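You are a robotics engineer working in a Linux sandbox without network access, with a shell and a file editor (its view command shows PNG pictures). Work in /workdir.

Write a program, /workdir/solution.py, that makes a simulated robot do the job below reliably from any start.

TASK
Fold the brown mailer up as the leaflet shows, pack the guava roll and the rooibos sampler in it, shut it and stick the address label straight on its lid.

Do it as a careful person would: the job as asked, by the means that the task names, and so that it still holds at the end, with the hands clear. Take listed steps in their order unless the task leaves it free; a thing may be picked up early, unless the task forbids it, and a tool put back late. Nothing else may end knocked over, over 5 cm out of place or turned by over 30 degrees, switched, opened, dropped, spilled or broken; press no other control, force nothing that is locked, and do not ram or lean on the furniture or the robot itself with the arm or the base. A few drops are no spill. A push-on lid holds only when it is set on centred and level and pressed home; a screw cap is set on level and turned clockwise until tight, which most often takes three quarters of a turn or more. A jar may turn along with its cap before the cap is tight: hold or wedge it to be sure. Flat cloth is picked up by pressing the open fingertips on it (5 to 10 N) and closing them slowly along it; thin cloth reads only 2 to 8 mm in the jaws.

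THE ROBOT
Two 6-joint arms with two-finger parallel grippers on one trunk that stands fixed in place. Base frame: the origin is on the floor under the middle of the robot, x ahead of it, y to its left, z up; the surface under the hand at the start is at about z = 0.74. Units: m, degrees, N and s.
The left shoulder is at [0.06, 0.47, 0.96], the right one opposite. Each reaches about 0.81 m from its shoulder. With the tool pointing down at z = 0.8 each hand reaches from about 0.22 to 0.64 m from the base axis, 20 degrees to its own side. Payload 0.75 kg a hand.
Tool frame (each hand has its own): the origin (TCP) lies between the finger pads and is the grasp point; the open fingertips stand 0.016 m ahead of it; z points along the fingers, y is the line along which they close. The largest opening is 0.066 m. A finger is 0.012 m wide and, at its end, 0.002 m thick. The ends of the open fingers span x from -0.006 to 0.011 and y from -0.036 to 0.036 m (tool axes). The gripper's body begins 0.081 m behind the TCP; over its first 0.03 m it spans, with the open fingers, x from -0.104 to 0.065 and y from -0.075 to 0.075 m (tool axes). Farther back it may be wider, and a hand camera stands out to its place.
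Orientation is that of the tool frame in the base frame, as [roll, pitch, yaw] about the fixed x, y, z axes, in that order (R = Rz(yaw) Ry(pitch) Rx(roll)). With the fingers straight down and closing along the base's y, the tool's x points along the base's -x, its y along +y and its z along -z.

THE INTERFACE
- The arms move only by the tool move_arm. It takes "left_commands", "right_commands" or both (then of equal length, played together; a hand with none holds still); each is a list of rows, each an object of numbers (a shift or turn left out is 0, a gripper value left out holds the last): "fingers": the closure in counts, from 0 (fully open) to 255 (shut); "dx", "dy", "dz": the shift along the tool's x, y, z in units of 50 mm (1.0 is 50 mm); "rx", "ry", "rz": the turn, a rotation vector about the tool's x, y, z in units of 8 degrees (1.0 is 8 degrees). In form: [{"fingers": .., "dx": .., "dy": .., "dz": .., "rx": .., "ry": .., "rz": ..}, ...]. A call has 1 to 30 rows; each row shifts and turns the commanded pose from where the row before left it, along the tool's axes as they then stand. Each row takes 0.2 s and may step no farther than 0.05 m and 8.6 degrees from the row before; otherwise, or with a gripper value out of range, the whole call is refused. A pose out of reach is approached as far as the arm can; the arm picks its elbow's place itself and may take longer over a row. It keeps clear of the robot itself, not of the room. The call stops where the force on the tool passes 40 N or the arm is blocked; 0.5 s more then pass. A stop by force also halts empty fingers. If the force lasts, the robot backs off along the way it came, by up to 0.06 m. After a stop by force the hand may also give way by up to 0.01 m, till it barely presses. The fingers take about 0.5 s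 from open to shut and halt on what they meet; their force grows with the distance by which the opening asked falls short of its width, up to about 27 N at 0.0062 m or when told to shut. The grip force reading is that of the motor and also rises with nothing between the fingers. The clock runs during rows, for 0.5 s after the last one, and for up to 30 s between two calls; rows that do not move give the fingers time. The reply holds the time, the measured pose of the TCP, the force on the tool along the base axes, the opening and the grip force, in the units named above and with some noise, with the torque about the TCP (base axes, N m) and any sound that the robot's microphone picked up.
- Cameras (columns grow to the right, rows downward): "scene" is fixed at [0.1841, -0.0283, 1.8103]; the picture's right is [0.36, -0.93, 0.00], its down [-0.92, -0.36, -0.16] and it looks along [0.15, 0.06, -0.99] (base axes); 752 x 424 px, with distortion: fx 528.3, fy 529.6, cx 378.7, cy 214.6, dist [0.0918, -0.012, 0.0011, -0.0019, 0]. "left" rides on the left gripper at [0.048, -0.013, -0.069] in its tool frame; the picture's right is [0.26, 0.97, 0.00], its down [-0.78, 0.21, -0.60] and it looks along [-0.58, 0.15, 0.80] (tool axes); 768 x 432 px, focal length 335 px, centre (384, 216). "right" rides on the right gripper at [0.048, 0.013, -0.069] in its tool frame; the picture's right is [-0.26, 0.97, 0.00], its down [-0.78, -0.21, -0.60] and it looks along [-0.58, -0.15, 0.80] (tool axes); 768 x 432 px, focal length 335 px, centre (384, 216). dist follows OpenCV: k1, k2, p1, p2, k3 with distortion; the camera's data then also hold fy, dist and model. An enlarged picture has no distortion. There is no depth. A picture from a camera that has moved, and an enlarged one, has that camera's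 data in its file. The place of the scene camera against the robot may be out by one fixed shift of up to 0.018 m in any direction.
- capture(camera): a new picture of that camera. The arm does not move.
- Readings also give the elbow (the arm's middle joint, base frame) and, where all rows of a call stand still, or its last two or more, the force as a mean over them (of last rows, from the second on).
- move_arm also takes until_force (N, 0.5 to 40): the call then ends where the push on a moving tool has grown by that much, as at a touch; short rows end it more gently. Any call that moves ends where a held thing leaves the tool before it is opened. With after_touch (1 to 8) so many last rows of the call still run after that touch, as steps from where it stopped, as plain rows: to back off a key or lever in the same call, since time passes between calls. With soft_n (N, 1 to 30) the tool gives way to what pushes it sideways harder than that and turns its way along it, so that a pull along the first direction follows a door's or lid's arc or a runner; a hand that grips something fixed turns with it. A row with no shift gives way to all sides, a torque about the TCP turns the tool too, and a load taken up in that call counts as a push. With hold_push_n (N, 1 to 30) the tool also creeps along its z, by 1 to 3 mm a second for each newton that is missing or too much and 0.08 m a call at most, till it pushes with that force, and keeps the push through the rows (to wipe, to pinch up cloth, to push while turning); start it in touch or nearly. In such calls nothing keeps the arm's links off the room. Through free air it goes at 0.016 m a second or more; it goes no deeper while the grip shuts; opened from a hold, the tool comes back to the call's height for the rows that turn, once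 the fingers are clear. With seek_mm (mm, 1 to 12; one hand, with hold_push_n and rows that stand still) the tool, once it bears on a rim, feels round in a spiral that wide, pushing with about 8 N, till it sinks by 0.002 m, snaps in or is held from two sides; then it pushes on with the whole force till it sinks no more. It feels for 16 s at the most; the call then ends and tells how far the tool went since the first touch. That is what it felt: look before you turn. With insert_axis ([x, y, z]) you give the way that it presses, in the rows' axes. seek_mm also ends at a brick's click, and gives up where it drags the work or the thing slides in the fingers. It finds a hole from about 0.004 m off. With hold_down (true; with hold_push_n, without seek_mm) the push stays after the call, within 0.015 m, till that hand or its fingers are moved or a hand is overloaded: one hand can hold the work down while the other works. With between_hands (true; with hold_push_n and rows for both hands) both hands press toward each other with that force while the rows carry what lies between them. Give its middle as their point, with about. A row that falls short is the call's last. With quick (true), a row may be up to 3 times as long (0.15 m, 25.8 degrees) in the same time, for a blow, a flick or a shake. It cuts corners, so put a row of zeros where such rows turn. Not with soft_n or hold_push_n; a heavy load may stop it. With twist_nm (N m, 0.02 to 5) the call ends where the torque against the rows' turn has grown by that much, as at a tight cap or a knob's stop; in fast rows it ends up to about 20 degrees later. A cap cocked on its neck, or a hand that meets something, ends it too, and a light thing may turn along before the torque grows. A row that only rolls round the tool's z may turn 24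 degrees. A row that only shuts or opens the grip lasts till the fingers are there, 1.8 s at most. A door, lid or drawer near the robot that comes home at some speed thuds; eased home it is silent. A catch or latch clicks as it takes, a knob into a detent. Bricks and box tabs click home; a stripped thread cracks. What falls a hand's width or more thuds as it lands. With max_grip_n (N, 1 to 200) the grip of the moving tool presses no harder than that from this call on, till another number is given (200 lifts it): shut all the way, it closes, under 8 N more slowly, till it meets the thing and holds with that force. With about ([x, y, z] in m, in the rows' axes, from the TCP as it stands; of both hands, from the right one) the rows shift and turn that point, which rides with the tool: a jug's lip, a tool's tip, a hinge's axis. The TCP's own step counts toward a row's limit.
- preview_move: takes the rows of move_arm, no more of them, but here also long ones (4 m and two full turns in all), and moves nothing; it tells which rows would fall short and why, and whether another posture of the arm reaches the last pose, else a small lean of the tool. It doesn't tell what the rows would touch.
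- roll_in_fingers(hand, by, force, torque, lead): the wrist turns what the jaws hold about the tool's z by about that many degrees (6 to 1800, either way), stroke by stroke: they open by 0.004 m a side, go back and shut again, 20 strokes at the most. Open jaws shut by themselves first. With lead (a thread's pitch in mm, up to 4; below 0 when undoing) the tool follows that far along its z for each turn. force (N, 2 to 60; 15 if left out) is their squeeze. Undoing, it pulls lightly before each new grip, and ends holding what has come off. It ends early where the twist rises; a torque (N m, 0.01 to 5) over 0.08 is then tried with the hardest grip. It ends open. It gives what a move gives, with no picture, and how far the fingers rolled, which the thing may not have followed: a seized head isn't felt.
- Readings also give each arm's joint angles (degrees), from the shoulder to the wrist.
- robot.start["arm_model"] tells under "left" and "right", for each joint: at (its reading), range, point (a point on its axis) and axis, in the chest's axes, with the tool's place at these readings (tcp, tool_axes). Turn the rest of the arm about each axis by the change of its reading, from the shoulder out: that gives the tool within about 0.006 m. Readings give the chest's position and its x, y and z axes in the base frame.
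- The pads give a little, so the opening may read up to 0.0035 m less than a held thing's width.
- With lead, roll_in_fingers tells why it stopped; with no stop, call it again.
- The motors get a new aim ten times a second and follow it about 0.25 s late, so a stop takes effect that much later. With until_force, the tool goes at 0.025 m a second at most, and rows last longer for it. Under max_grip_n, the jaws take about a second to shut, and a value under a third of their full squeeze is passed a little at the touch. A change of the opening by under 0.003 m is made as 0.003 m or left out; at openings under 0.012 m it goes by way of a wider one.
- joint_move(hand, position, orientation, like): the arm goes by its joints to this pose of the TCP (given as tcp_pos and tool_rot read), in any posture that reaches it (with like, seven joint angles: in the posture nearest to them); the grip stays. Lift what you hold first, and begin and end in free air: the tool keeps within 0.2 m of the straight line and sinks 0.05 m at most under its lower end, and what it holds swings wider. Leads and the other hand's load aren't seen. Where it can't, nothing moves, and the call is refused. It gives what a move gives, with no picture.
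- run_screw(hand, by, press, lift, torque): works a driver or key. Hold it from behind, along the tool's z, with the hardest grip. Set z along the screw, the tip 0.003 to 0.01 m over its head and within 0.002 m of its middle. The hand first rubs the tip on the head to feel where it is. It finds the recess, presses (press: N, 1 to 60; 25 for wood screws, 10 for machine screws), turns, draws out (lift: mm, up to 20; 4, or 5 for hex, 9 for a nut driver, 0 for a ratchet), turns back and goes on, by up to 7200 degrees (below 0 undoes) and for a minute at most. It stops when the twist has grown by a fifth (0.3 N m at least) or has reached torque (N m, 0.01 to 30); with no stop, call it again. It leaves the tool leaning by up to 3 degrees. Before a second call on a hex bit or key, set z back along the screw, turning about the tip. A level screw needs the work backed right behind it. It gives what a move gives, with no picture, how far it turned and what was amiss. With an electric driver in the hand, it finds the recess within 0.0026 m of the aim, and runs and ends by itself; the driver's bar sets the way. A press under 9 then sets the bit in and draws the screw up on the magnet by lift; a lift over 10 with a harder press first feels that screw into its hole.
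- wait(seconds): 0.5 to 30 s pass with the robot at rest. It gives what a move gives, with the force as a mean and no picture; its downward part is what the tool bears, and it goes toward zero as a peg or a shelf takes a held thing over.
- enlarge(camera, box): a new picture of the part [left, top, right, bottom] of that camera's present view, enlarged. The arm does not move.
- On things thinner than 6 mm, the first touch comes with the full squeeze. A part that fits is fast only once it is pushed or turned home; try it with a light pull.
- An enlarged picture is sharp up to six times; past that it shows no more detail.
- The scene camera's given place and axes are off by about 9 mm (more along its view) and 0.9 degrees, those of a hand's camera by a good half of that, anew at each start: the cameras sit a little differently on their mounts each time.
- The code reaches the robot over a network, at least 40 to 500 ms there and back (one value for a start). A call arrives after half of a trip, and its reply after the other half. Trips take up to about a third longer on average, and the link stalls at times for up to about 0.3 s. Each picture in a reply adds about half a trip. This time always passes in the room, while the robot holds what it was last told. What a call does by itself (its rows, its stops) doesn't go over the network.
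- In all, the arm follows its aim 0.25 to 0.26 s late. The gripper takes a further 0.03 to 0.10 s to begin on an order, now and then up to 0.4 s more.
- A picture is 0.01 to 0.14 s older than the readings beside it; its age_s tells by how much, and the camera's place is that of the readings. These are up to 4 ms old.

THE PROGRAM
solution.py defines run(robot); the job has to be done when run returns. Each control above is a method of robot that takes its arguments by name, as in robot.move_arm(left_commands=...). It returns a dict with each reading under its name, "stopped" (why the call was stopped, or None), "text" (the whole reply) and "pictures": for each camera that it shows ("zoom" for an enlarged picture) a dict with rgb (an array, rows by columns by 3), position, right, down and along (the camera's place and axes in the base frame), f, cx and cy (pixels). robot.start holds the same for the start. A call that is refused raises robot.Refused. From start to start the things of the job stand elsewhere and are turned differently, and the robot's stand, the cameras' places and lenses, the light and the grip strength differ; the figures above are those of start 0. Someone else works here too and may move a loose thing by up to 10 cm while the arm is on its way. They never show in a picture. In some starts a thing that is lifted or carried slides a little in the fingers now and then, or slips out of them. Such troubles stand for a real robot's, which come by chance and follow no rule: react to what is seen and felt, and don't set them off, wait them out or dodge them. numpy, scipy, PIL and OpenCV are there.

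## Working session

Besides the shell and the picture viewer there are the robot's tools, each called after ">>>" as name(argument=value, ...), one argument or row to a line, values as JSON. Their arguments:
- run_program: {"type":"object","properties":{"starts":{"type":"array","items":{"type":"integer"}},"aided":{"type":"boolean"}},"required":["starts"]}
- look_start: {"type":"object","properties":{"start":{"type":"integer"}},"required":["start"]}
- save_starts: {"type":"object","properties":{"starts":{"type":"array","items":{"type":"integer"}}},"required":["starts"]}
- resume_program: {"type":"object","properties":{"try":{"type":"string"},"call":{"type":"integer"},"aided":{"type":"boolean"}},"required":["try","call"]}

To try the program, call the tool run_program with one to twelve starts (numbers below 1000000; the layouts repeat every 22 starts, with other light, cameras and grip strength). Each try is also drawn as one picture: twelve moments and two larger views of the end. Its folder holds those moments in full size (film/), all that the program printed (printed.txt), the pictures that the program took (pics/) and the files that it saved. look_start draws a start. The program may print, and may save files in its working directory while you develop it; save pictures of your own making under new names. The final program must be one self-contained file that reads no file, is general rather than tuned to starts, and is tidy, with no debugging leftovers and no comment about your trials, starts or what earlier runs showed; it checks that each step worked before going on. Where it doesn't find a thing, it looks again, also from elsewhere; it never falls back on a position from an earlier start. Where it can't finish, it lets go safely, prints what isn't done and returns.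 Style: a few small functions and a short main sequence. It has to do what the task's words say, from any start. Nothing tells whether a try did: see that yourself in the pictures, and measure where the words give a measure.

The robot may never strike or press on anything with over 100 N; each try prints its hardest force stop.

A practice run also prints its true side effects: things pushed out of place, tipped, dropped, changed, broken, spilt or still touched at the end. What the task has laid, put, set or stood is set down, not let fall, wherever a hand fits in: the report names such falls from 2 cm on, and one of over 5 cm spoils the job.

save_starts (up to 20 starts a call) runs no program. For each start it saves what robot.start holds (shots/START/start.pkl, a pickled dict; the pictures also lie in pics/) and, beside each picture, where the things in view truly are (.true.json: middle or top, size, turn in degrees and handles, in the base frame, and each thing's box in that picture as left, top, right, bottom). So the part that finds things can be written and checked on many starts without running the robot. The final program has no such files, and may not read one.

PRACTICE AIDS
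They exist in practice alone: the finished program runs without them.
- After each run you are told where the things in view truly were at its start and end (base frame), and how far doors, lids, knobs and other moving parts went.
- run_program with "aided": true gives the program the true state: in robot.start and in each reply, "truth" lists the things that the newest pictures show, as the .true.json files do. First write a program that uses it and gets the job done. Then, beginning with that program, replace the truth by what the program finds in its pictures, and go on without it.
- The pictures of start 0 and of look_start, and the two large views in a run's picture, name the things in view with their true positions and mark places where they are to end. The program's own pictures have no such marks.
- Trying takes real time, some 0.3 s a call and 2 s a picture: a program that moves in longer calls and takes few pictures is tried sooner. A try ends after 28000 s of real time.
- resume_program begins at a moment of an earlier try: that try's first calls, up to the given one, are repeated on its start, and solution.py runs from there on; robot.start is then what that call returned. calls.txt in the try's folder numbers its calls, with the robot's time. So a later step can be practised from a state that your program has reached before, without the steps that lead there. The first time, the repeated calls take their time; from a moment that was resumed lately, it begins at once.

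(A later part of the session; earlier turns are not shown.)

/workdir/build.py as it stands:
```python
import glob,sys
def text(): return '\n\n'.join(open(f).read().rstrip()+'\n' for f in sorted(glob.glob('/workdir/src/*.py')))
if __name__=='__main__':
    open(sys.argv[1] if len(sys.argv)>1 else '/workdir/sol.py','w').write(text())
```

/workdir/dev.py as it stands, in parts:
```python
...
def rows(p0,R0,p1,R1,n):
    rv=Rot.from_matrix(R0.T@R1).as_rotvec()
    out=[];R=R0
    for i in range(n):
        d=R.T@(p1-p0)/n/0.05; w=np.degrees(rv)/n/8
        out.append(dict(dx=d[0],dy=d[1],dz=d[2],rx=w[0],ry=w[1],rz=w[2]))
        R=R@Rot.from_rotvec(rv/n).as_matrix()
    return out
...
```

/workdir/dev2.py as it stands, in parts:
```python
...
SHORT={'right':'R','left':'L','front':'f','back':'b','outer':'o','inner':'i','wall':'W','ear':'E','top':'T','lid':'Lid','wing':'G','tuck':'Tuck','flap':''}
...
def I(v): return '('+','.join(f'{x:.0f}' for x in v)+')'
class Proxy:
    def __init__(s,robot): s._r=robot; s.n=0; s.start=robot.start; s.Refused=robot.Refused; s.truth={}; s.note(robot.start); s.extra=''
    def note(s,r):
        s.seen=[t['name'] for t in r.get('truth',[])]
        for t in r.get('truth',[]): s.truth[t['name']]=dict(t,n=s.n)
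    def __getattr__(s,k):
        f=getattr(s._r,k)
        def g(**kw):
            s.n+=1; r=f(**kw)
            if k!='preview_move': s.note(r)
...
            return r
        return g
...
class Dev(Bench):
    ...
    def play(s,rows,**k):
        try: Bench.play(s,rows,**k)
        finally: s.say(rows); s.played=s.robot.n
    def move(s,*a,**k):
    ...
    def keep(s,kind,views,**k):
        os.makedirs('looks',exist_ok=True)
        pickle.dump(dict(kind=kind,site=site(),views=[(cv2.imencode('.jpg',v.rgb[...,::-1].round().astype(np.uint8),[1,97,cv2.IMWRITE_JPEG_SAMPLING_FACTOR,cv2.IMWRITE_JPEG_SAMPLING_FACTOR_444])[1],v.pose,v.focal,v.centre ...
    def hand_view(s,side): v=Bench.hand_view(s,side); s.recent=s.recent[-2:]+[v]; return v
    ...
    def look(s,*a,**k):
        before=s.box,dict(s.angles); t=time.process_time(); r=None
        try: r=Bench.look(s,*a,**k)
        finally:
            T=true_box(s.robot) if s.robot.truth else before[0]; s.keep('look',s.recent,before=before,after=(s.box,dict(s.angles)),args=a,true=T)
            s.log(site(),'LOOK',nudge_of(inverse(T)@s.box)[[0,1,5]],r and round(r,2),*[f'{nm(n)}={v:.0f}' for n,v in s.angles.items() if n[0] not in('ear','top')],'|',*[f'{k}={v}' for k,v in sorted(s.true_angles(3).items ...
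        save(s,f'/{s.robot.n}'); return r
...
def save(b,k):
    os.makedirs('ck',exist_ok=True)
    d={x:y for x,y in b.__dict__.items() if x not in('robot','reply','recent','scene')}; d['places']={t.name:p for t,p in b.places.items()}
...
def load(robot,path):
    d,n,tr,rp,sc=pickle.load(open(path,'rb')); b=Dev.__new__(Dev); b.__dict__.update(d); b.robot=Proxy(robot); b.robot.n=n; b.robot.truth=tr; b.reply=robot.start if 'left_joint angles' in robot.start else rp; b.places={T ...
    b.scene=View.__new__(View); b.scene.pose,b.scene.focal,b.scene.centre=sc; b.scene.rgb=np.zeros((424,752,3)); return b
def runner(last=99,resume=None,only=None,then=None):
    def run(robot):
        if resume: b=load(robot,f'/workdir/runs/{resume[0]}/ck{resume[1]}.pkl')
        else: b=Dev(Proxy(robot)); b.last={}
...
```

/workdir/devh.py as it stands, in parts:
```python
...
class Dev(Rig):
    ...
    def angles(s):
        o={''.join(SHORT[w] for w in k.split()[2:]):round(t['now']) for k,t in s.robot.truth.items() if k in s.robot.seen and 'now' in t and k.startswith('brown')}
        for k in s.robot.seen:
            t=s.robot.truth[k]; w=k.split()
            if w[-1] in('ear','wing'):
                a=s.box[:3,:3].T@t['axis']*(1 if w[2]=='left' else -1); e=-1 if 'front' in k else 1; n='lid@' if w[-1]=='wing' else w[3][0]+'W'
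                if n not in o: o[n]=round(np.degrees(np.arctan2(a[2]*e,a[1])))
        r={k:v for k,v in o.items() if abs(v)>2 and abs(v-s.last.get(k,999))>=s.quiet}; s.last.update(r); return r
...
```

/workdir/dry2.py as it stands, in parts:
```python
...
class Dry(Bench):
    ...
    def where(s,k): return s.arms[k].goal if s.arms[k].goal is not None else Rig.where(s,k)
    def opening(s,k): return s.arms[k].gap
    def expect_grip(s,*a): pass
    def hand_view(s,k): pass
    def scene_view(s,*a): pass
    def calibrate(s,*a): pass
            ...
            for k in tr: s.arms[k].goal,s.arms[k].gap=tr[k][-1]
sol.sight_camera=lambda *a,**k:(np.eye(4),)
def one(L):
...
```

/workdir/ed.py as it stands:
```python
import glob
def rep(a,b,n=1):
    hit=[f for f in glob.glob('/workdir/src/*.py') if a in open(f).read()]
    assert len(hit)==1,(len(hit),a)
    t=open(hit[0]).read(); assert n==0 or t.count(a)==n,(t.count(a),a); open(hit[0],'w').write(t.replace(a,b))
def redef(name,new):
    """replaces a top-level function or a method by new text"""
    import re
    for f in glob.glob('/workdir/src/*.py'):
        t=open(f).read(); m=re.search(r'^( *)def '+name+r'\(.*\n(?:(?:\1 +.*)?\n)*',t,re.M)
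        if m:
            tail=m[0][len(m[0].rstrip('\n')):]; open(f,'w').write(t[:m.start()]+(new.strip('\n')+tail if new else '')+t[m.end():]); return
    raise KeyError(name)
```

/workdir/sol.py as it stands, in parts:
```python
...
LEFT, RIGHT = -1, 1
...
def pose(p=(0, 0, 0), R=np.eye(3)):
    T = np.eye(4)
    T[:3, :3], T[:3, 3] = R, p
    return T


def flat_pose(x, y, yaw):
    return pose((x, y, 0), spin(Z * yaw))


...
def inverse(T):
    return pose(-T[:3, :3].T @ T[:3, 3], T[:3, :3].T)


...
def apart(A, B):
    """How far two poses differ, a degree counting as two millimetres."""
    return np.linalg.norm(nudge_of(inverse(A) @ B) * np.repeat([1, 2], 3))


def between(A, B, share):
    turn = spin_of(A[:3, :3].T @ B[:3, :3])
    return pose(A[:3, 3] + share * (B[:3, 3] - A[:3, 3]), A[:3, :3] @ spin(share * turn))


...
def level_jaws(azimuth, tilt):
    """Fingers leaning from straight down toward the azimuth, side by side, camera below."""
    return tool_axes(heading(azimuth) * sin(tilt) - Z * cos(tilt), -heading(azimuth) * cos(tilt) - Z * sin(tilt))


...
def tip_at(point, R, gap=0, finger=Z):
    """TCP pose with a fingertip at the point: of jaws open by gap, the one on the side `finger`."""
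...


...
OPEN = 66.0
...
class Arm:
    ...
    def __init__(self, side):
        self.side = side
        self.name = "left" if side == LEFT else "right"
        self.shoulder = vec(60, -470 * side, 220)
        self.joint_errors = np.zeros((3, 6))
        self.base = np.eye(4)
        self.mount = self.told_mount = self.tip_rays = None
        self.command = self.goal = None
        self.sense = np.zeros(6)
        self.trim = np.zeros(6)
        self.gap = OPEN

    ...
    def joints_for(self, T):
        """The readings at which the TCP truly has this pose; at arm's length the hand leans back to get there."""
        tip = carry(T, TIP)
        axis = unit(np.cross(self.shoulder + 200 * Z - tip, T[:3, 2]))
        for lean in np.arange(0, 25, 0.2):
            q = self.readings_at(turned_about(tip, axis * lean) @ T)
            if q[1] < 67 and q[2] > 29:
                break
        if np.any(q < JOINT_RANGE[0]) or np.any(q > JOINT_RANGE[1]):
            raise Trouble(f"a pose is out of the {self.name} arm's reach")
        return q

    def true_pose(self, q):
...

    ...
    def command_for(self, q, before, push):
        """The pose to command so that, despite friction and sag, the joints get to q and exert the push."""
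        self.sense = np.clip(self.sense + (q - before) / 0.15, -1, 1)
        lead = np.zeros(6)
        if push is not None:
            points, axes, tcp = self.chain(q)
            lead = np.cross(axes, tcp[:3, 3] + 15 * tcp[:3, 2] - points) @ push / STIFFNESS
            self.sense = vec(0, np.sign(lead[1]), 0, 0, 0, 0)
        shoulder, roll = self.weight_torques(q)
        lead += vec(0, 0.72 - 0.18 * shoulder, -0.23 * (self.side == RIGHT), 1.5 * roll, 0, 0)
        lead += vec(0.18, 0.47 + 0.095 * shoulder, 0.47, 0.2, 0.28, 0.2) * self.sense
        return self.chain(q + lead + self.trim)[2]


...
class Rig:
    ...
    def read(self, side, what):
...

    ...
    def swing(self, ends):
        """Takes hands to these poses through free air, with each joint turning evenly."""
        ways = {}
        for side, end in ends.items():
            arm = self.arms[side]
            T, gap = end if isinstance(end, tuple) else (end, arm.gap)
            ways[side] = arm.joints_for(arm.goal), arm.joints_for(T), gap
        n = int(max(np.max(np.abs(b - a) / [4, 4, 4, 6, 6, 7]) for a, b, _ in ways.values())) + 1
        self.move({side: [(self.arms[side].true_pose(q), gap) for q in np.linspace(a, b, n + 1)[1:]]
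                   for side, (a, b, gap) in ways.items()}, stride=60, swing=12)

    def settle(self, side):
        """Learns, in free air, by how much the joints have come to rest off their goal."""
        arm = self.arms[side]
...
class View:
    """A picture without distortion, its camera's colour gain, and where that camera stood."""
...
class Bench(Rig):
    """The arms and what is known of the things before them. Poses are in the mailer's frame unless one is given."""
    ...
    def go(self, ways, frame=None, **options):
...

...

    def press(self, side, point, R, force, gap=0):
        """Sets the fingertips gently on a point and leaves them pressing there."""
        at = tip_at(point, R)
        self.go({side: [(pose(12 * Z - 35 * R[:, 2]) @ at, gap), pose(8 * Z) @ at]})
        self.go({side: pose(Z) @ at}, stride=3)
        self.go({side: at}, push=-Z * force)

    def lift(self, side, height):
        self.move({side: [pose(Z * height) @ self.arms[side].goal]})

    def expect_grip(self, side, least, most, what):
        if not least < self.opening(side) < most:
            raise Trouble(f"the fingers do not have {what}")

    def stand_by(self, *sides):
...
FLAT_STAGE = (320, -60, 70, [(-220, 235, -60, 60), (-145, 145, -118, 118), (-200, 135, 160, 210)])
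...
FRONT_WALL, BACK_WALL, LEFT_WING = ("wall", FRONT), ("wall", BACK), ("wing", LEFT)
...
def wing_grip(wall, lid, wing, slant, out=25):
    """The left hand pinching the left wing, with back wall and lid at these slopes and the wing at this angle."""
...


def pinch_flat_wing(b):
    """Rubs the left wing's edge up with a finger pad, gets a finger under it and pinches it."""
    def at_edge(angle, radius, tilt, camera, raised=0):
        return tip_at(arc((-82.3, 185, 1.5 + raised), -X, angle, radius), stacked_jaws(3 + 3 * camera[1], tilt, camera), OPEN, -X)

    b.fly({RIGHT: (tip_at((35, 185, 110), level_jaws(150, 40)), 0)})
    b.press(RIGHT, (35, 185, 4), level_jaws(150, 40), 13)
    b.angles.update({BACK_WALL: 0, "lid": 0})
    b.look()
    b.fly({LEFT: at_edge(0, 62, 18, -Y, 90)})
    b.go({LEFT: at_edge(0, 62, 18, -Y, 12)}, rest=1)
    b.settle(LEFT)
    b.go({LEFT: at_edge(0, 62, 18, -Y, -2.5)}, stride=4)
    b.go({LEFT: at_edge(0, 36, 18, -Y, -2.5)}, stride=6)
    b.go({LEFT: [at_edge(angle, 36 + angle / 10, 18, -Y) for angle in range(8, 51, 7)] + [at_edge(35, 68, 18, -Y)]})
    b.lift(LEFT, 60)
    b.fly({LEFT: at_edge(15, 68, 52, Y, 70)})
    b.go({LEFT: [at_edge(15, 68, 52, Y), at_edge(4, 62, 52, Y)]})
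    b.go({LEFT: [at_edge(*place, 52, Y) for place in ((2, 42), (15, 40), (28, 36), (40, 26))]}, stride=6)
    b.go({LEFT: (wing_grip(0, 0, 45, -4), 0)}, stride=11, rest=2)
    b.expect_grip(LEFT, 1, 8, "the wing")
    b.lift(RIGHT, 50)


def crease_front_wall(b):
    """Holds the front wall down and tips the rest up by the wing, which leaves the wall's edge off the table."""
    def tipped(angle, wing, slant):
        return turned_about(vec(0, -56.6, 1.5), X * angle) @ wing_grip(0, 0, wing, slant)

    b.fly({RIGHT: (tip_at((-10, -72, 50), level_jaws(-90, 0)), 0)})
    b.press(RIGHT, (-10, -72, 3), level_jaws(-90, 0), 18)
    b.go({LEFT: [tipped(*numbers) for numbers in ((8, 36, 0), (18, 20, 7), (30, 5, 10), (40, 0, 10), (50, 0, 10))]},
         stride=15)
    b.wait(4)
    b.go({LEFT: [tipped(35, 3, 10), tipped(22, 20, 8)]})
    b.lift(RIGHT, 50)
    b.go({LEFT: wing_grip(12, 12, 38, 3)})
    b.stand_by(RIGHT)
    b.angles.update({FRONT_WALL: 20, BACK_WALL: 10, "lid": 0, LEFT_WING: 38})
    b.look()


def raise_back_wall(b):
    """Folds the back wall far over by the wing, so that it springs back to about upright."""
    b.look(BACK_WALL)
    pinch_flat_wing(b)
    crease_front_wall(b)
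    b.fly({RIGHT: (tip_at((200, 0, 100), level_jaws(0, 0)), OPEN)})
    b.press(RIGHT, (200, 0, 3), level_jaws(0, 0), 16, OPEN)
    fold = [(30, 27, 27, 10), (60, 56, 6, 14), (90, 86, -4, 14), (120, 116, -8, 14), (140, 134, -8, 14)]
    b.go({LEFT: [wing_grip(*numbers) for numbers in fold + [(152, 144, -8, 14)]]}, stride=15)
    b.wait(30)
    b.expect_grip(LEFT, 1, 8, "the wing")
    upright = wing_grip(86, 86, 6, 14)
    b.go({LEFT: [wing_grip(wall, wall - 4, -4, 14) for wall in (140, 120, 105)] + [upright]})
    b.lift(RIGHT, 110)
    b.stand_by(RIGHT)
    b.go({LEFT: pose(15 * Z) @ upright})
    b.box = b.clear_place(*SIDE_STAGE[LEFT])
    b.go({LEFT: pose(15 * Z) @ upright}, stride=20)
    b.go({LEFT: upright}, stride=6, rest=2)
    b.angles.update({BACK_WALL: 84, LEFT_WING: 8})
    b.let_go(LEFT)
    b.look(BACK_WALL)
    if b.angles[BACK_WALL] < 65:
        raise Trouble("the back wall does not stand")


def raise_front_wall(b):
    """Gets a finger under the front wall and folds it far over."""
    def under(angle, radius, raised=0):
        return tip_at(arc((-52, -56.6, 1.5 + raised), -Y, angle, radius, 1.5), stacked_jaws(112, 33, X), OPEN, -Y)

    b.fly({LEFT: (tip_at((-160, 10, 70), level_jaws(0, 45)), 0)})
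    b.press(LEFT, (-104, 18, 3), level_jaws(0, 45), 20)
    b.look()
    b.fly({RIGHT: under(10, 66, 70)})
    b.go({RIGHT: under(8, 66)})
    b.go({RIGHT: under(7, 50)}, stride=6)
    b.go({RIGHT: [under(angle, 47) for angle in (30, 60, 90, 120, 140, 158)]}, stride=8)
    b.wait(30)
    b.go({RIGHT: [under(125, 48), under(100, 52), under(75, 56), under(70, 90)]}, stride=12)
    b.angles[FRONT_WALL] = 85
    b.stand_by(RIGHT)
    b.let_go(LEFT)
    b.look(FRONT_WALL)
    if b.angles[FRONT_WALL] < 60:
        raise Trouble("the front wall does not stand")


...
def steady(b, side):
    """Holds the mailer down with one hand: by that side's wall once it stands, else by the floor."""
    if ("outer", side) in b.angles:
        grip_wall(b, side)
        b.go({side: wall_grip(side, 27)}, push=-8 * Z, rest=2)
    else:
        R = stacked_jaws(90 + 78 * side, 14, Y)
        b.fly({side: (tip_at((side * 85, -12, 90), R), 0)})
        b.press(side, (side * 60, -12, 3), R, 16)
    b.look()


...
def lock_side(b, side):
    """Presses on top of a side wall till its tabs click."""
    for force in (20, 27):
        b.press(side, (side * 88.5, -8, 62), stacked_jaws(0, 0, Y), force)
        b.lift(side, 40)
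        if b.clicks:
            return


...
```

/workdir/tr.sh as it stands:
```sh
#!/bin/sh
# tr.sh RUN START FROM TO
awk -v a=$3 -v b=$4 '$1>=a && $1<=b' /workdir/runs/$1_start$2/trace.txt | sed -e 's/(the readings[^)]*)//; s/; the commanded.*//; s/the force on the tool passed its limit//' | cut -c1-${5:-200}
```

```bash
cd /workdir && ./tr.sh 063 116 135 143 130;  grep -h "raise_fro:996" runs/063_start11[01]/trace.txt | cut -c1-130; ./tr.sh 063 111 183 245 125 | grep -v "let_go\|stand_by\|press:737"
```

```text
135 press:739 L(-105,21,6)e(-1,3,3)F(-5,-6,33)g0.0 B(3,-7,2,-0) 
138 raise_fro:992 LOOK [-1.6  7.8  0.2] 0.79 wallb=83 lid=1 wallf=21 wingL=10 | LG=10 bW=83 fW=21
139 raise_fro:993 R(-61,-98,103)e(1,-1,3)F(18,-4,0)g65.9 B(2,-8,2,-0) 
140 raise_fro:994 R(-63,-98,31)e(-1,-1,4)F(-6,1,4)g65.9 B(2,-8,2,-0) 
141 raise_fro:995 R(-63,-80,28)e(-1,0,4)F(17,-4,5)g65.9 B(2,-8,2,-0) 
142 raise_fro:996 R(-68,3,51)e(0,0,0)F(0,-1,4)g65.9 B(2,-7,1,-0) LfE=-7 RfE=-6 fW=140  >>stops so far: 1, the hardest at 40 N STOP
142 !! Trying to raise the front wall: stopped in row 20 (right hand):  at 40 N 
143 let_go:754 L(-100,21,18)e(5,4,15)F(-1,-1,-7)g0.0 B(1,-6,1,-0)  >>stops so far: 1, the hardest at 40 N
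143 raise_fro:996 R(-70,4,51)e(-8,-8,12)F(24,-17,11)g66.0 B(-2,2,2,-1) LfE=-6 RfE=-5 fW=140 
151 raise_fro:996 R(-71,9,57)e(-9,-3,18)F(24,-14,12)g66.1 B(2,-0,2,0) LfE=-5 fW=140 
183 raise_sid:1094 L(-187,-10,95)e(3,-5,0)F(-8,-12,0)g66.1 B(1,-0,1,0) 
184 raise_sid:1096 L(-194,-11,27)e(2,-6,1)F(1,1,4)g66.1 B(1,-0,1,0) 
185 raise_sid:1096 L(-199,-11,11)e(-2,-6,-3)F(-4,-6,5)g66.1 B(1,-0,1,0) 
186 raise_sid:1098 L(-197,-5,6)e(-0,0,2)F(-10,-17,10)g66.1 B(1,-0,1,0) 
187 raise_sid:1099 L(-183,1,5)e(-10,7,2)F(-20,-15,9)g66.1 B(1,-0,1,0) 
188 raise_sid:1101 L(-55,-0,120)e(0,3,1)F(-15,-13,-0)g66.1 B(2,-0,1,0) 
189 raise_sid:1102 B(2,-0,1,0) 
190 raise_sid:1103 L(-184,0,112)e(2,3,1)F(9,12,-4)g66.1 B(2,-0,1,0) 
193 raise_sid:1104 LOOK [-0.9  1.3 -0.1] 0.76 wallb=80 lid=5 wallf=85 wingL=10 outerL=1 | LG=10 bW=81 fW=85
194 raise_sid:1094 L(-188,-1,96)e(2,4,2)F(-9,-11,-1)g66.1 B(1,-1,1,1) 
195 raise_sid:1096 L(-194,-3,25)e(2,3,-1)F(3,3,5)g66.1 B(1,-1,1,1) 
196 raise_sid:1096 L(-197,-4,15)e(1,1,1)F(3,3,4)g66.1 B(1,-1,1,1) 
197 raise_sid:1098 L(-198,-5,5)e(-2,-0,2)F(-2,-1,11)g66.1 B(1,-1,1,1) 
198 raise_sid:1099 L(-184,-3,5)e(-8,3,1)F(-16,-13,8)g66.1 B(1,-0,1,1) 
199 raise_sid:1101 L(-58,-1,120)e(-2,2,1)F(-16,-13,-2)g66.1 B(1,-0,1,-0) LWT=15 LiW=7 LoW=84 
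200 raise_sid:1102 B(1,-0,1,-0) 
201 raise_sid:1103 L(-188,-3,111)e(-2,-0,-0)F(9,12,-4)g66.1 B(1,-0,1,-0) LWT=8 LiW=1 LoW=44 
204 raise_sid:1104 LOOK [-1.3  0.  -0.1] 0.75 wallb=80 lid=6 wallf=86 wingL=11 outerL=49 | LG=10 LWT=8 LoW=44 bW=81 fW=85
205 roll_side:1119 L(-247,-13,70)e(-1,-0,1)F(3,2,5)g66.1 B(1,-0,1,-0) 
206 roll_side:1120 L(-86,-14,72)e(-1,2,2)F(-11,-10,4)g66.1 B(1,-0,1,-0) LWT=46 LiW=13 LoW=91 
207 guide:725 L(-73,-10,55)e(-1,3,4)F(-12,-10,4)g49.8 B(1,-0,1,-0) LWT=72 LbE=94 LiW=18 
208 guide:725 L(-73,-8,42)e(0,3,5)F(-12,-11,4)g45.6 B(1,-0,1,-0) LWT=78 LfE=98 LiW=38 
209 guide:725 L(-78,-6,31)e(0,0,0)F(-6,-6,0)g34.6 B(1,-0,1,-0) LWT=81 LfE=94 LiW=60  STOP stopped in row 2 (left hand): the h
210 guide:725 L(-78,-6,27)e(0,3,1)F(9,7,3)g34.2 B(1,-0,1,-0) LiW=63 
211 guide:725 L(-83,-4,26)e(1,4,6)F(-15,-14,2)g22.4 B(2,1,1,-0) LWT=85 LiW=76 
212 guide:725 L(-90,-2,27)e(0,6,7)F(17,16,-4)g8.4 B(2,4,2,-0) LWT=70 LbE=90 LfE=90 LiW=110 
213 roll_side:1126 L(-90,-2,27)e(-0,6,7)F(11,10,-4)g8.7 B(1,4,1,-0) 
214 guide:725 L(-90,-0,21)e(0,8,15)F(-10,-9,14)g9.1 B(2,5,1,1) LWT=78 LiW=102 
215 guide:725 L(-92,-4,5)e(-2,4,-1)F(-6,-6,13)g8.7 B(-0,4,1,1) LWT=81 bW=86  >>heard: click, click
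216 roll_side:1129 L(-92,-4,5)e(0,0,-0)F(-14,-14,6)g8.7 B(-0,4,1,1) fW=88 
217 roll_side:1130 L(-92,-1,5)e(0,3,1)F(-13,-11,2)g29.6 B(1,5,1,1) 
218 roll_side:1131 L(-93,-1,94)e(-1,3,4)F(0,-1,-6)g29.6 B(1,7,1,-0) 
221 fold_side:1157 LOOK [-1.7  0.2 -0.1] 0.65 wallb=87 lid=5 wallf=84 wingL=11 outerL=89 innerL=100 | LG=9 LWT=80 LbE=90 LfE=
223 press:738 L(-91,-5,68)e(-2,3,5)F(-0,-1,4)g0.0 B(2,-0,1,0) 
224 press:739 L(-91,-5,63)e(-2,3,1)F(5,4,20)g0.0 B(2,-0,1,0) 
225 lock_side:1138 L(-90,-4,106)e(-1,4,4)F(-1,-1,-7)g0.0 B(1,-0,1,0) 
229 ## 7 make room on the right t=562 box (416,-56,-95)
232 shift:1020 LOOK [-1.  -0.2 -0.1] 0.98 wallb=88 lid=3 wallf=86 wingL=9 outerL=89 innerL=103 | LG=8 LWT=80 LfE=90 LiW=100 L
233 grip_wall:1012 L(-92,-14,99)e(-2,4,4)F(-16,-14,-1)g39.5 B(1,0,1,0) 
234 grip_wall:1013 L(-90,-13,31)e(-0,5,3)F(3,4,4)g39.5 B(1,0,1,0) 
235 grip_wall:1014 L(-90,-13,30)e(0,5,2)F(-0,-1,5)g8.4 B(2,0,1,0) 
236 shift:1023 L(-92,-15,35)e(-2,3,-1)F(-2,-1,-8)g8.4 B(-1,-2,5,0)t1 
237 shift:1025 L(-89,-14,39)e(1,4,3)F(11,11,-6)g8.4 B(3,-1,10,0) 
238 shift:1026 L(-91,-14,31)e(-1,4,3)F(3,1,4)g8.4 B(1,-2,2,0) 
245 shift:1028 LOOK [-2.   0.5 -0.6] 0.97 wallb=89 lid=2 wallf=87 wingL=10 outerL=90 innerL=106 | LG=8 LWT=79 LbE=90 LfE=90 L
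245 ## 8 fold the right side t=583 box (394,36,-90)
```

```bash
cd /workdir && python - <<'E'
from ed import *
redef('settle','''
    def settle(self, side, tolerance=0):
        """Notes, in free air, how far the hand has come to rest off its goal, so that later moves make up for it."""
        arm = self.arms[side]
        aim = arm.true_pose(arm.joints_for(arm.goal))
        if apart(aim, self.where(side)) > tolerance:
            arm.command = between(aim, self.where(side), 0.7) @ inverse(aim) @ arm.command
''')
rep('''stride=60, swing=12)
''','''stride=60, swing=12)
        for side in ends:
            self.settle(side, 4.5)
''')
rep('        self.trim = np.zeros(6)\n','')
rep(' + self.trim)',')')
rep('q[1] < 67 and q[2] > 29','q[1] < 65 and q[2] > 37')
redef('press','''
    def press(self, side, point, R, force, gap=0):
        """Sets the fingertips gently on a point and leaves them pressing there."""
        at, push = tip_at(point, R), force / 2
        self.go({side: [(pose(12 * Z - 35 * R[:, 2]) @ at, gap), pose(9 * Z) @ at]})
        self.settle(side, 3)
        self.go({side: pose(Z) @ at}, stride=3)
        for _ in range(4):
            self.go({side: at}, push=-Z * push)
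            lacking = force - self.read(side, "wrist_force")[2]
            if lacking < 3:
                break
            push += lacking
''')
rep('level_jaws(150, 40), 13)','level_jaws(150, 40), 18)')
rep('level_jaws(-90, 0), 18)','level_jaws(-90, 0), 21)')
rep('level_jaws(0, 0), 16, OPEN)','level_jaws(0, 0), 27, OPEN)')
rep('level_jaws(0, 45), 20)','level_jaws(0, 45), 27)')
rep('(side * 60, -12, 3), R, 16)','(side * 60, -12, 3), R, 20)')
rep('for force in (20, 27)','for force in (23, 30)')
rep('120, 140, 158)','120, 140, 150)')
rep('''    b.go({LEFT: wing_grip(12, 12, 38, 3)})
''','''    b.box = flat_pose(FLAT_STAGE[0] + 25, b.box[1, 3], -90)
    b.go({LEFT: [tipped(22, 20, 8), wing_grip(12, 12, 38, 3)]}, stride=20)
''')
rep('''    fold = [(30, 27, 27, 10), (60, 56, 6, 14), (90, 86, -4, 14), (120, 116, -8, 14), (140, 134, -8, 14)]
    b.go({LEFT: [wing_grip(*numbers) for numbers in fold + [(152, 144, -8, 14)]]}, stride=15)
''','''    b.go({LEFT: [wing_grip(30, 27, 27, 10), wing_grip(60, 56, 6, 14)]}, stride=15)
    for wall in (90, 120):
        b.go({LEFT: [wing_grip(wall - less, wall - less - 4, -4, 14) for less in (15, 0)]}, stride=15)
        b.angles.update({BACK_WALL: wall - 4, LEFT_WING: -4})
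        b.look()
    b.go({LEFT: [wing_grip(137, 131, -8, 14), wing_grip(152, 144, -8, 14)]}, stride=15)
''')
t=open('dev2.py').read()
t=t.replace("""        try: Bench.play(s,rows,**k)
""","""        if PREVIEW:
            r=s.robot.preview_move(**{s.arms[x].name+'_commands':rows[x][:30] for x in rows})
            if 'every row is in reach' not in r: s.robot.extra+=' SHORT '+r['text'][:300].replace('\\n',' / ')
        try: Bench.play(s,rows,**k)
""").replace("class Proxy:","PREVIEW=True\nclass Proxy:")
t=t.replace("if x not in('robot','reply','recent','scene')}","if x not in('robot','reply','recent','scene','cameras')}; d['gains']={k:v.gain for k,v in b.cameras.items()}")
t=t.replace("b.scene.rgb=np.zeros((424,752,3)); return b","b.scene.rgb=np.zeros((424,752,3))\n    b.cameras={k:b.scene if k=='scene' else View.__new__(View) for k in('scene','left','right')}\n    for k,v in b.cameras.items(): v.gain=d.get('gains',{}).get(k,np.ones(3,np.float32))\n    return b")
t=t.replace("v.rgb[...,::-1].round().astype","(v.rgb*v.gain).clip(0,255)[...,::-1].round().astype")
open('dev2.py','w').write(t)
t=open('dry2.py').read()
t=t.replace("    def expect_grip(s,*a): pass","    def expect_grip(s,*a): pass\n    def settle(s,*a): pass\n    def read(s,k,w): return np.array([0,0,30.]) if w=='wrist_force' else Bench.read(s,k,w)").replace("sol.sight_camera=","sol.balance=lambda v:0; sol.sight_camera=")
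open('dry2.py','w').write(t)
E
YS=1 OMP_NUM_THREADS=1 python dry2.py 2>&1 | cut -c1-900 | awk 'NR==1 || /lean|FAIL|FLIP|plate|far/' | cut -c1-800
```

```text
0:[5, 15, 35, 40, 'r47'] 1:['g70', -15, -60, 35, 0, 'a47'] 2:[-55, -10, 35, 15] 3:[5, -40, 35, 15] 4:[5, 45, 100, 70, 'g41'] 5:['g50', -60, -60, 35, 5] 6:[5, 5, 35, 15, 'a21'] 7:[-10, -30, 35, 15] 8:['g20', -55, -60, 35, 5] 9:[5, 5, 35, 15] 10:[25, 10, 65, 40, 'r41'] 11:['g65', -40, -60, 35, -5] 12:['g75', 'r40', -60, -45, 35, -5] 13:['g40', -10, -60, 35, 5, 'a38'] 14:['g80', 'r70', -30, -60, 35, 0] 15:[-25, -60, 35, -5] 16:[5, 5, 35, 15] 17:['g20', -50, -60, 35, -20] 18:['g45', -60, -60, 35, 5] 19:[5, 5, 40, 20, 'r45'] 20:[5, 5, 35, 15] 21:[5, -10, 40, 15]
square_up:920 L.lean=-0@11x2
square_up:921 L.lean=-0@11x2
raise_back_wall:988>pinch_flat_wing:956 L.lean=-1@5x3
raise_front_wall:1024 R.rail/plate=13@18x22
raise_front_wall:1026 hands=16@7x22 R.lean=-3@4
raise_front_wall:1028 hands=17@7x22 R.lean=-0@4
shove_pack:1205>shove:888 L.f/plate=-2@0x4 L.cam/plate=13@0 L/far=-12@11x6
shove_pack:1205>shove:890 L.f/plate=-2@0x4 L.rail/plate=11@0x2 L.cam/plate=-3@0x2 L/far=-12@11x6
shove_pack:1205>shove:887 L/far=-12@11x6
shove_pack:1205>shove:891 L/far=-12@11x6
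shove_pack:1206>find:868 L/far=8@11x2
pack:1236>pick_up:1228 L.rail/plate=14@7x3 L/far=-6@11x3
pack:1236>pick_up:1222 L/far=3@11
pack:1236>pick_up:1226 L/far=-6@11x3
pack:1237 L/far=-6@11x3
pack:1240 L/far=17@11
shut_lid:1322 R.lean=-7@4x3
peel_label:1353>shove:890 R.f/plate=13@1 R.f/label=6@1x3
stick_label:1377>peel_label:1362 R.f/feeder=7@4x22 R.f/plate=8@1x4
stick_label:1384 R.rail/plate=10@18x22
stick_label:1385 R.rail/plate=11@18x22
```

```bash
cd /workdir && ls && wc -l src/*.py && cat solution.py | head -20 && cat dev2.py
```

```text
__pycache__
an1.py
an2.py
build.py
cal21.pkl
calib1.py
calib2.py
calib3.py
check.py
ck
d.sh
dev.py
dev2.py
devh.py
dry.py
dry2.py
ed.py
lab.py
model.py
mont.py
old
ops.py
opt.py
pics
plot.py
runs
shots
sol.py
solution.py
src
start0
summ.py
tr.sh
v
  144 src/a_geometry.py
  205 src/b_arms.py
   59 src/c_mailer.py
  203 src/d_seeing.py
   57 src/e_calibration.py
  213 src/f_bench.py
  300 src/g_folding.py
  139 src/h_packing.py
   52 src/i_label.py
   54 src/z_main.py
 1426 total
import sys; sys.path.insert(0,'/workdir')
from dev2 import *
def odd(r): return [l[:300] for l in r['text'].split('\n') if l.split(':')[0] not in r], {k:v for k,v in r.items() if not k.startswith(('left_','right_','chest','text','pictures','truth'))}
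def main(b):
    s=1; a=b.arms[s]; r=b.robot
    def off(tag): print(tag,nudge_of(inverse(a.command)@b.read_pose(s)),b.reply['time'])
    b.fly({-1:(stance(-1,*PARKED),OPEN)},AHEAD)
    G=tip_at((-10,-72,50),level_jaws(-90,0)); b.fly({s:(G,0)}); off('a')
    print(odd(r.preview_move(right_commands=[{'dz':0.1}])))
    for d in (20,40,60,80):
        print(d,odd(r.preview_move(right_commands=[row_between(a.command,pose((-d,0,-45))@a.command)]))[0])
    b.go({s:pose((0,-60,0))@G}); print(odd(b.reply)); off('in')
    b.go({s:G}); off('back')
    T=a.command
    for k in range(2):
        b.reply=r.joint_move(hand='right',position=list((T[:3,3]+TABLE)/1000),orientation=list(Rotation.from_matrix(T[:3,:3]).as_euler('xyz',degrees=True)),like=list(b.reply['right_joint angles'])); print(odd(b.reply)); off('jm')
        b.go({s:pose((0,30,30))@G}); off('on'); b.go({s:G}); off('again'); T=a.command
run=runner(only=main)
"""live harness for the integrated program: traces against truth (never used for control), checkpoints"""
import sys,pickle,os,traceback,time,types
sys.path.insert(0,'/workdir')
import build
TEXT=build.text(); open('sol.py','w').write(TEXT); sol=types.ModuleType('sol'); sys.modules['sol']=sol; exec(compile(TEXT,'sol.py','exec'),sol.__dict__)
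from sol import *
np.set_printoptions(suppress=True,linewidth=200,precision=1)
SHORT={'right':'R','left':'L','front':'f','back':'b','outer':'o','inner':'i','wall':'W','ear':'E','top':'T','lid':'Lid','wing':'G','tuck':'Tuck','flap':''}
def nm(k): return k if isinstance(k,str) else k[0]+''.join(('L' if x<0 else 'R') if i==0 and k[0]!='wall' else ('f' if x<0 else 'b') for i,x in enumerate(k[1:]))
def I(v): return '('+','.join(f'{x:.0f}' for x in v)+')'
PREVIEW=True
class Proxy:
    def __init__(s,robot): s._r=robot; s.n=0; s.start=robot.start; s.Refused=robot.Refused; s.truth={}; s.note(robot.start); s.extra=''
    def note(s,r):
        s.seen=[t['name'] for t in r.get('truth',[])]
        for t in r.get('truth',[]): s.truth[t['name']]=dict(t,n=s.n)
    def __getattr__(s,k):
        f=getattr(s._r,k)
        def g(**kw):
            s.n+=1; r=f(**kw)
            if k!='preview_move': s.note(r)
            if k=='move_arm': s.extra+=''.join(' >>'+l[:90] for l in r['text'].split('\n') if not l.startswith(('time','left','right','chest','stop')))+(f" STOP {r['stopped']}" if r['stopped'] else '')
            return r
        return g
def true_box(P):
    tr=P.truth; m=tr['brown mailer']; c=np.array(m['centre'][:2]); zs=[]
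    for k,v in {' left outer wall':(-93.3,0),' right outer wall':(93.3,0),' front wall':(0,-56.6),' back wall':(0,56.6)}.items():
        t=tr.get('brown mailer'+k)
        if t and 'pivot' in t and t['n']>=P.n-3: zs.append(((np.array(t['pivot'][:2])-c)@[1,1j])*np.conj(complex(*v)))
    yaw=np.degrees(np.angle(sum(zs))) if zs else m['yaw']
    return flat_pose(*c*1000,yaw if abs(wrap(yaw-m['yaw']))<.8 else m['yaw'])
def site():
    fs=[f for f in traceback.extract_stack() if f.filename=='sol.py' and f.name not in('go','fly','move','swing','attempt','lift','play','jaws','wait')]
    return '>'.join(f'{f.name[:9]}:{f.lineno}' for f in fs[-1:])
class Dev(Bench):
    def log(s,*a):
        with open('trace.txt','a') as f: print(s.robot.n,*a,file=f)
    def true_angles(s,age=0):
        o={}
        for k,t in s.robot.truth.items():
            if t['n']<s.robot.n-age or 'now' not in t or not k.startswith('brown'): continue
            w=k.split(); o[''.join(SHORT[x] for x in w[2:]).replace('LidG','G')]=round(t['now'])
        return o
    def say(s,sides):
        o=[]; B=inverse(s.box)
        for k in sides: o.append(f"{'LR'[k>0]}{I(carry(B@s.where(k),TIP))}e{I(carry(B@s.where(k),TIP)-carry(B@s.arms[k].goal,TIP))}F{I(B[:3,:3]@s.read(k,'wrist_force'))}g{s.opening(k):.1f}")
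        if 'brown mailer' in s.robot.seen:
            m=s.robot.truth['brown mailer']; o.append('B'+I([*carry(B,np.array(m['centre'])*1000-TABLE),wrap(m['yaw']-yaw_of(s.box))])+(f"t{m['tilt']}" if m['tilt'] else ''))
        a={k:v for k,v in s.true_angles().items() if abs(v-s.last.get(k,0))>=3}; s.last.update(a)
        s.log(site(),*o,*[f'{k}={v}' for k,v in sorted(a.items())],s.robot.extra); s.robot.extra=''
    def play(s,rows,**k):
        if PREVIEW:
            r=s.robot.preview_move(**{s.arms[x].name+'_commands':rows[x][:30] for x in rows})
            if 'every row is in reach' not in r: s.robot.extra+=' SHORT '+r['text'][:300].replace('\n',' / ')
        try: Bench.play(s,rows,**k)
        finally: s.say(rows); s.played=s.robot.n
    def move(s,*a,**k):
        try: Bench.move(s,*a,**k)
        finally: save(s,f'/{s.robot.n}')
    def wait(s,t): Bench.wait(s,t); s.say(())
    def keep(s,kind,views,**k):
        os.makedirs('looks',exist_ok=True)
        pickle.dump(dict(kind=kind,site=site(),views=[(cv2.imencode('.jpg',(v.rgb*v.gain).clip(0,255)[...,::-1].round().astype(np.uint8),[1,97,cv2.IMWRITE_JPEG_SAMPLING_FACTOR,cv2.IMWRITE_JPEG_SAMPLING_FACTOR_444])[1],v.pose,v.focal,v.centre) for v in views],truth=s.robot.truth,n=s.robot.n,hands={k:(s.where(k),s.opening(k)) for k in SIDES},**k),open(f'looks/{s.robot.n:04}.pkl','wb'))
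    def hand_view(s,side): v=Bench.hand_view(s,side); s.recent=s.recent[-2:]+[v]; return v
    def scene_view(s,*a): v=Bench.scene_view(s,*a); s.recent=s.recent[-2:]+[v]; return v
    def look(s,*a,**k):
        before=s.box,dict(s.angles); t=time.process_time(); r=None
        try: r=Bench.look(s,*a,**k)
        finally:
            T=true_box(s.robot) if s.robot.truth else before[0]; s.keep('look',s.recent,before=before,after=(s.box,dict(s.angles)),args=a,true=T)
            s.log(site(),'LOOK',nudge_of(inverse(T)@s.box)[[0,1,5]],r and round(r,2),*[f'{nm(n)}={v:.0f}' for n,v in s.angles.items() if n[0] not in('ear','top')],'|',*[f'{k}={v}' for k,v in sorted(s.true_angles(3).items()) if abs(v)>2])
        save(s,f'/{s.robot.n}'); return r
    def spot(s,thing,around,span,*more):
        r=Bench.spot(s,thing,around,span,*more); t=s.robot.truth.get(thing.name); s.keep('spot',[s.recent[-1],*more],thing=thing.name,around=around,span=span,at=s.places.get(thing) if r else None)
        s.log(site(),'SPOT',thing.name[:5],r,*([I([*s.places[thing][:2,3],yaw_of(s.places[thing])])] if r else []),*(['true',I([*np.array(t['centre'])*1000-TABLE,t['yaw'],t['tilt']])] if t else [])); return r
    def calibrate(s,shots):
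        try: Bench.calibrate(s,shots)
        finally: s.keep('cal',[v for _,v,_ in shots],q=[(k,q) for k,_,q in shots],box=s.box)
        s.log('CAL',*(nudge_of(inverse(true_box(s.robot))@s.box)[[0,1,5]].round(1) if s.robot.truth else []),*[a.joint_errors[0] for a in s.arms.values()],MIS[-1])
MIS=[]; _adjust=sol.adjust
def adjust_(*a): r=_adjust(*a); MIS.append(r[1]); return r
sol.adjust=adjust_
THINGS={t.name:t for t in(GUAVA,ROOIBOS,LABEL)}
def save(b,k):
    os.makedirs('ck',exist_ok=True)
    d={x:y for x,y in b.__dict__.items() if x not in('robot','reply','recent','scene','cameras')}; d['gains']={k:v.gain for k,v in b.cameras.items()}; d['places']={t.name:p for t,p in b.places.items()}
    pickle.dump((d,b.robot.n,b.robot.truth,{x:y for x,y in b.reply.items() if x not in('pictures','truth')},(b.scene.pose,b.scene.focal,b.scene.centre)),open(f'ck{k}.pkl','wb'))
def load(robot,path):
    d,n,tr,rp,sc=pickle.load(open(path,'rb')); b=Dev.__new__(Dev); b.__dict__.update(d); b.robot=Proxy(robot); b.robot.n=n; b.robot.truth=tr; b.reply=robot.start if 'left_joint angles' in robot.start else rp; b.places={THINGS[k]:p for k,p in b.places.items()}
    b.scene=View.__new__(View); b.scene.pose,b.scene.focal,b.scene.centre=sc; b.scene.rgb=np.zeros((424,752,3))
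    b.cameras={k:b.scene if k=='scene' else View.__new__(View) for k in('scene','left','right')}
    for k,v in b.cameras.items(): v.gain=d.get('gains',{}).get(k,np.ones(3,np.float32))
    return b
def runner(last=99,resume=None,only=None,then=None):
    def run(robot):
        if resume: b=load(robot,f'/workdir/runs/{resume[0]}/ck{resume[1]}.pkl')
        else: b=Dev(Proxy(robot)); b.last={}
        b.recent=[]; sol.print=lambda *a:(print(b.robot.n,*a),b.log('!!',*a))
        if only: only(b)
        if only and then is None: return
        for k,step in enumerate(sol.STEPS):
            if k<(then if then is not None else resume[1] if resume else 0): continue
            save(b,k); b.log(f'## {k} {step[0]} t={b.reply["time"]:.0f} box',I([*b.box[:2,3],yaw_of(b.box)]))
            if k>last: return
            if not attempt(b,*step): print('FAILED',k,step[0]); return
        print('DONE')
    return run
```

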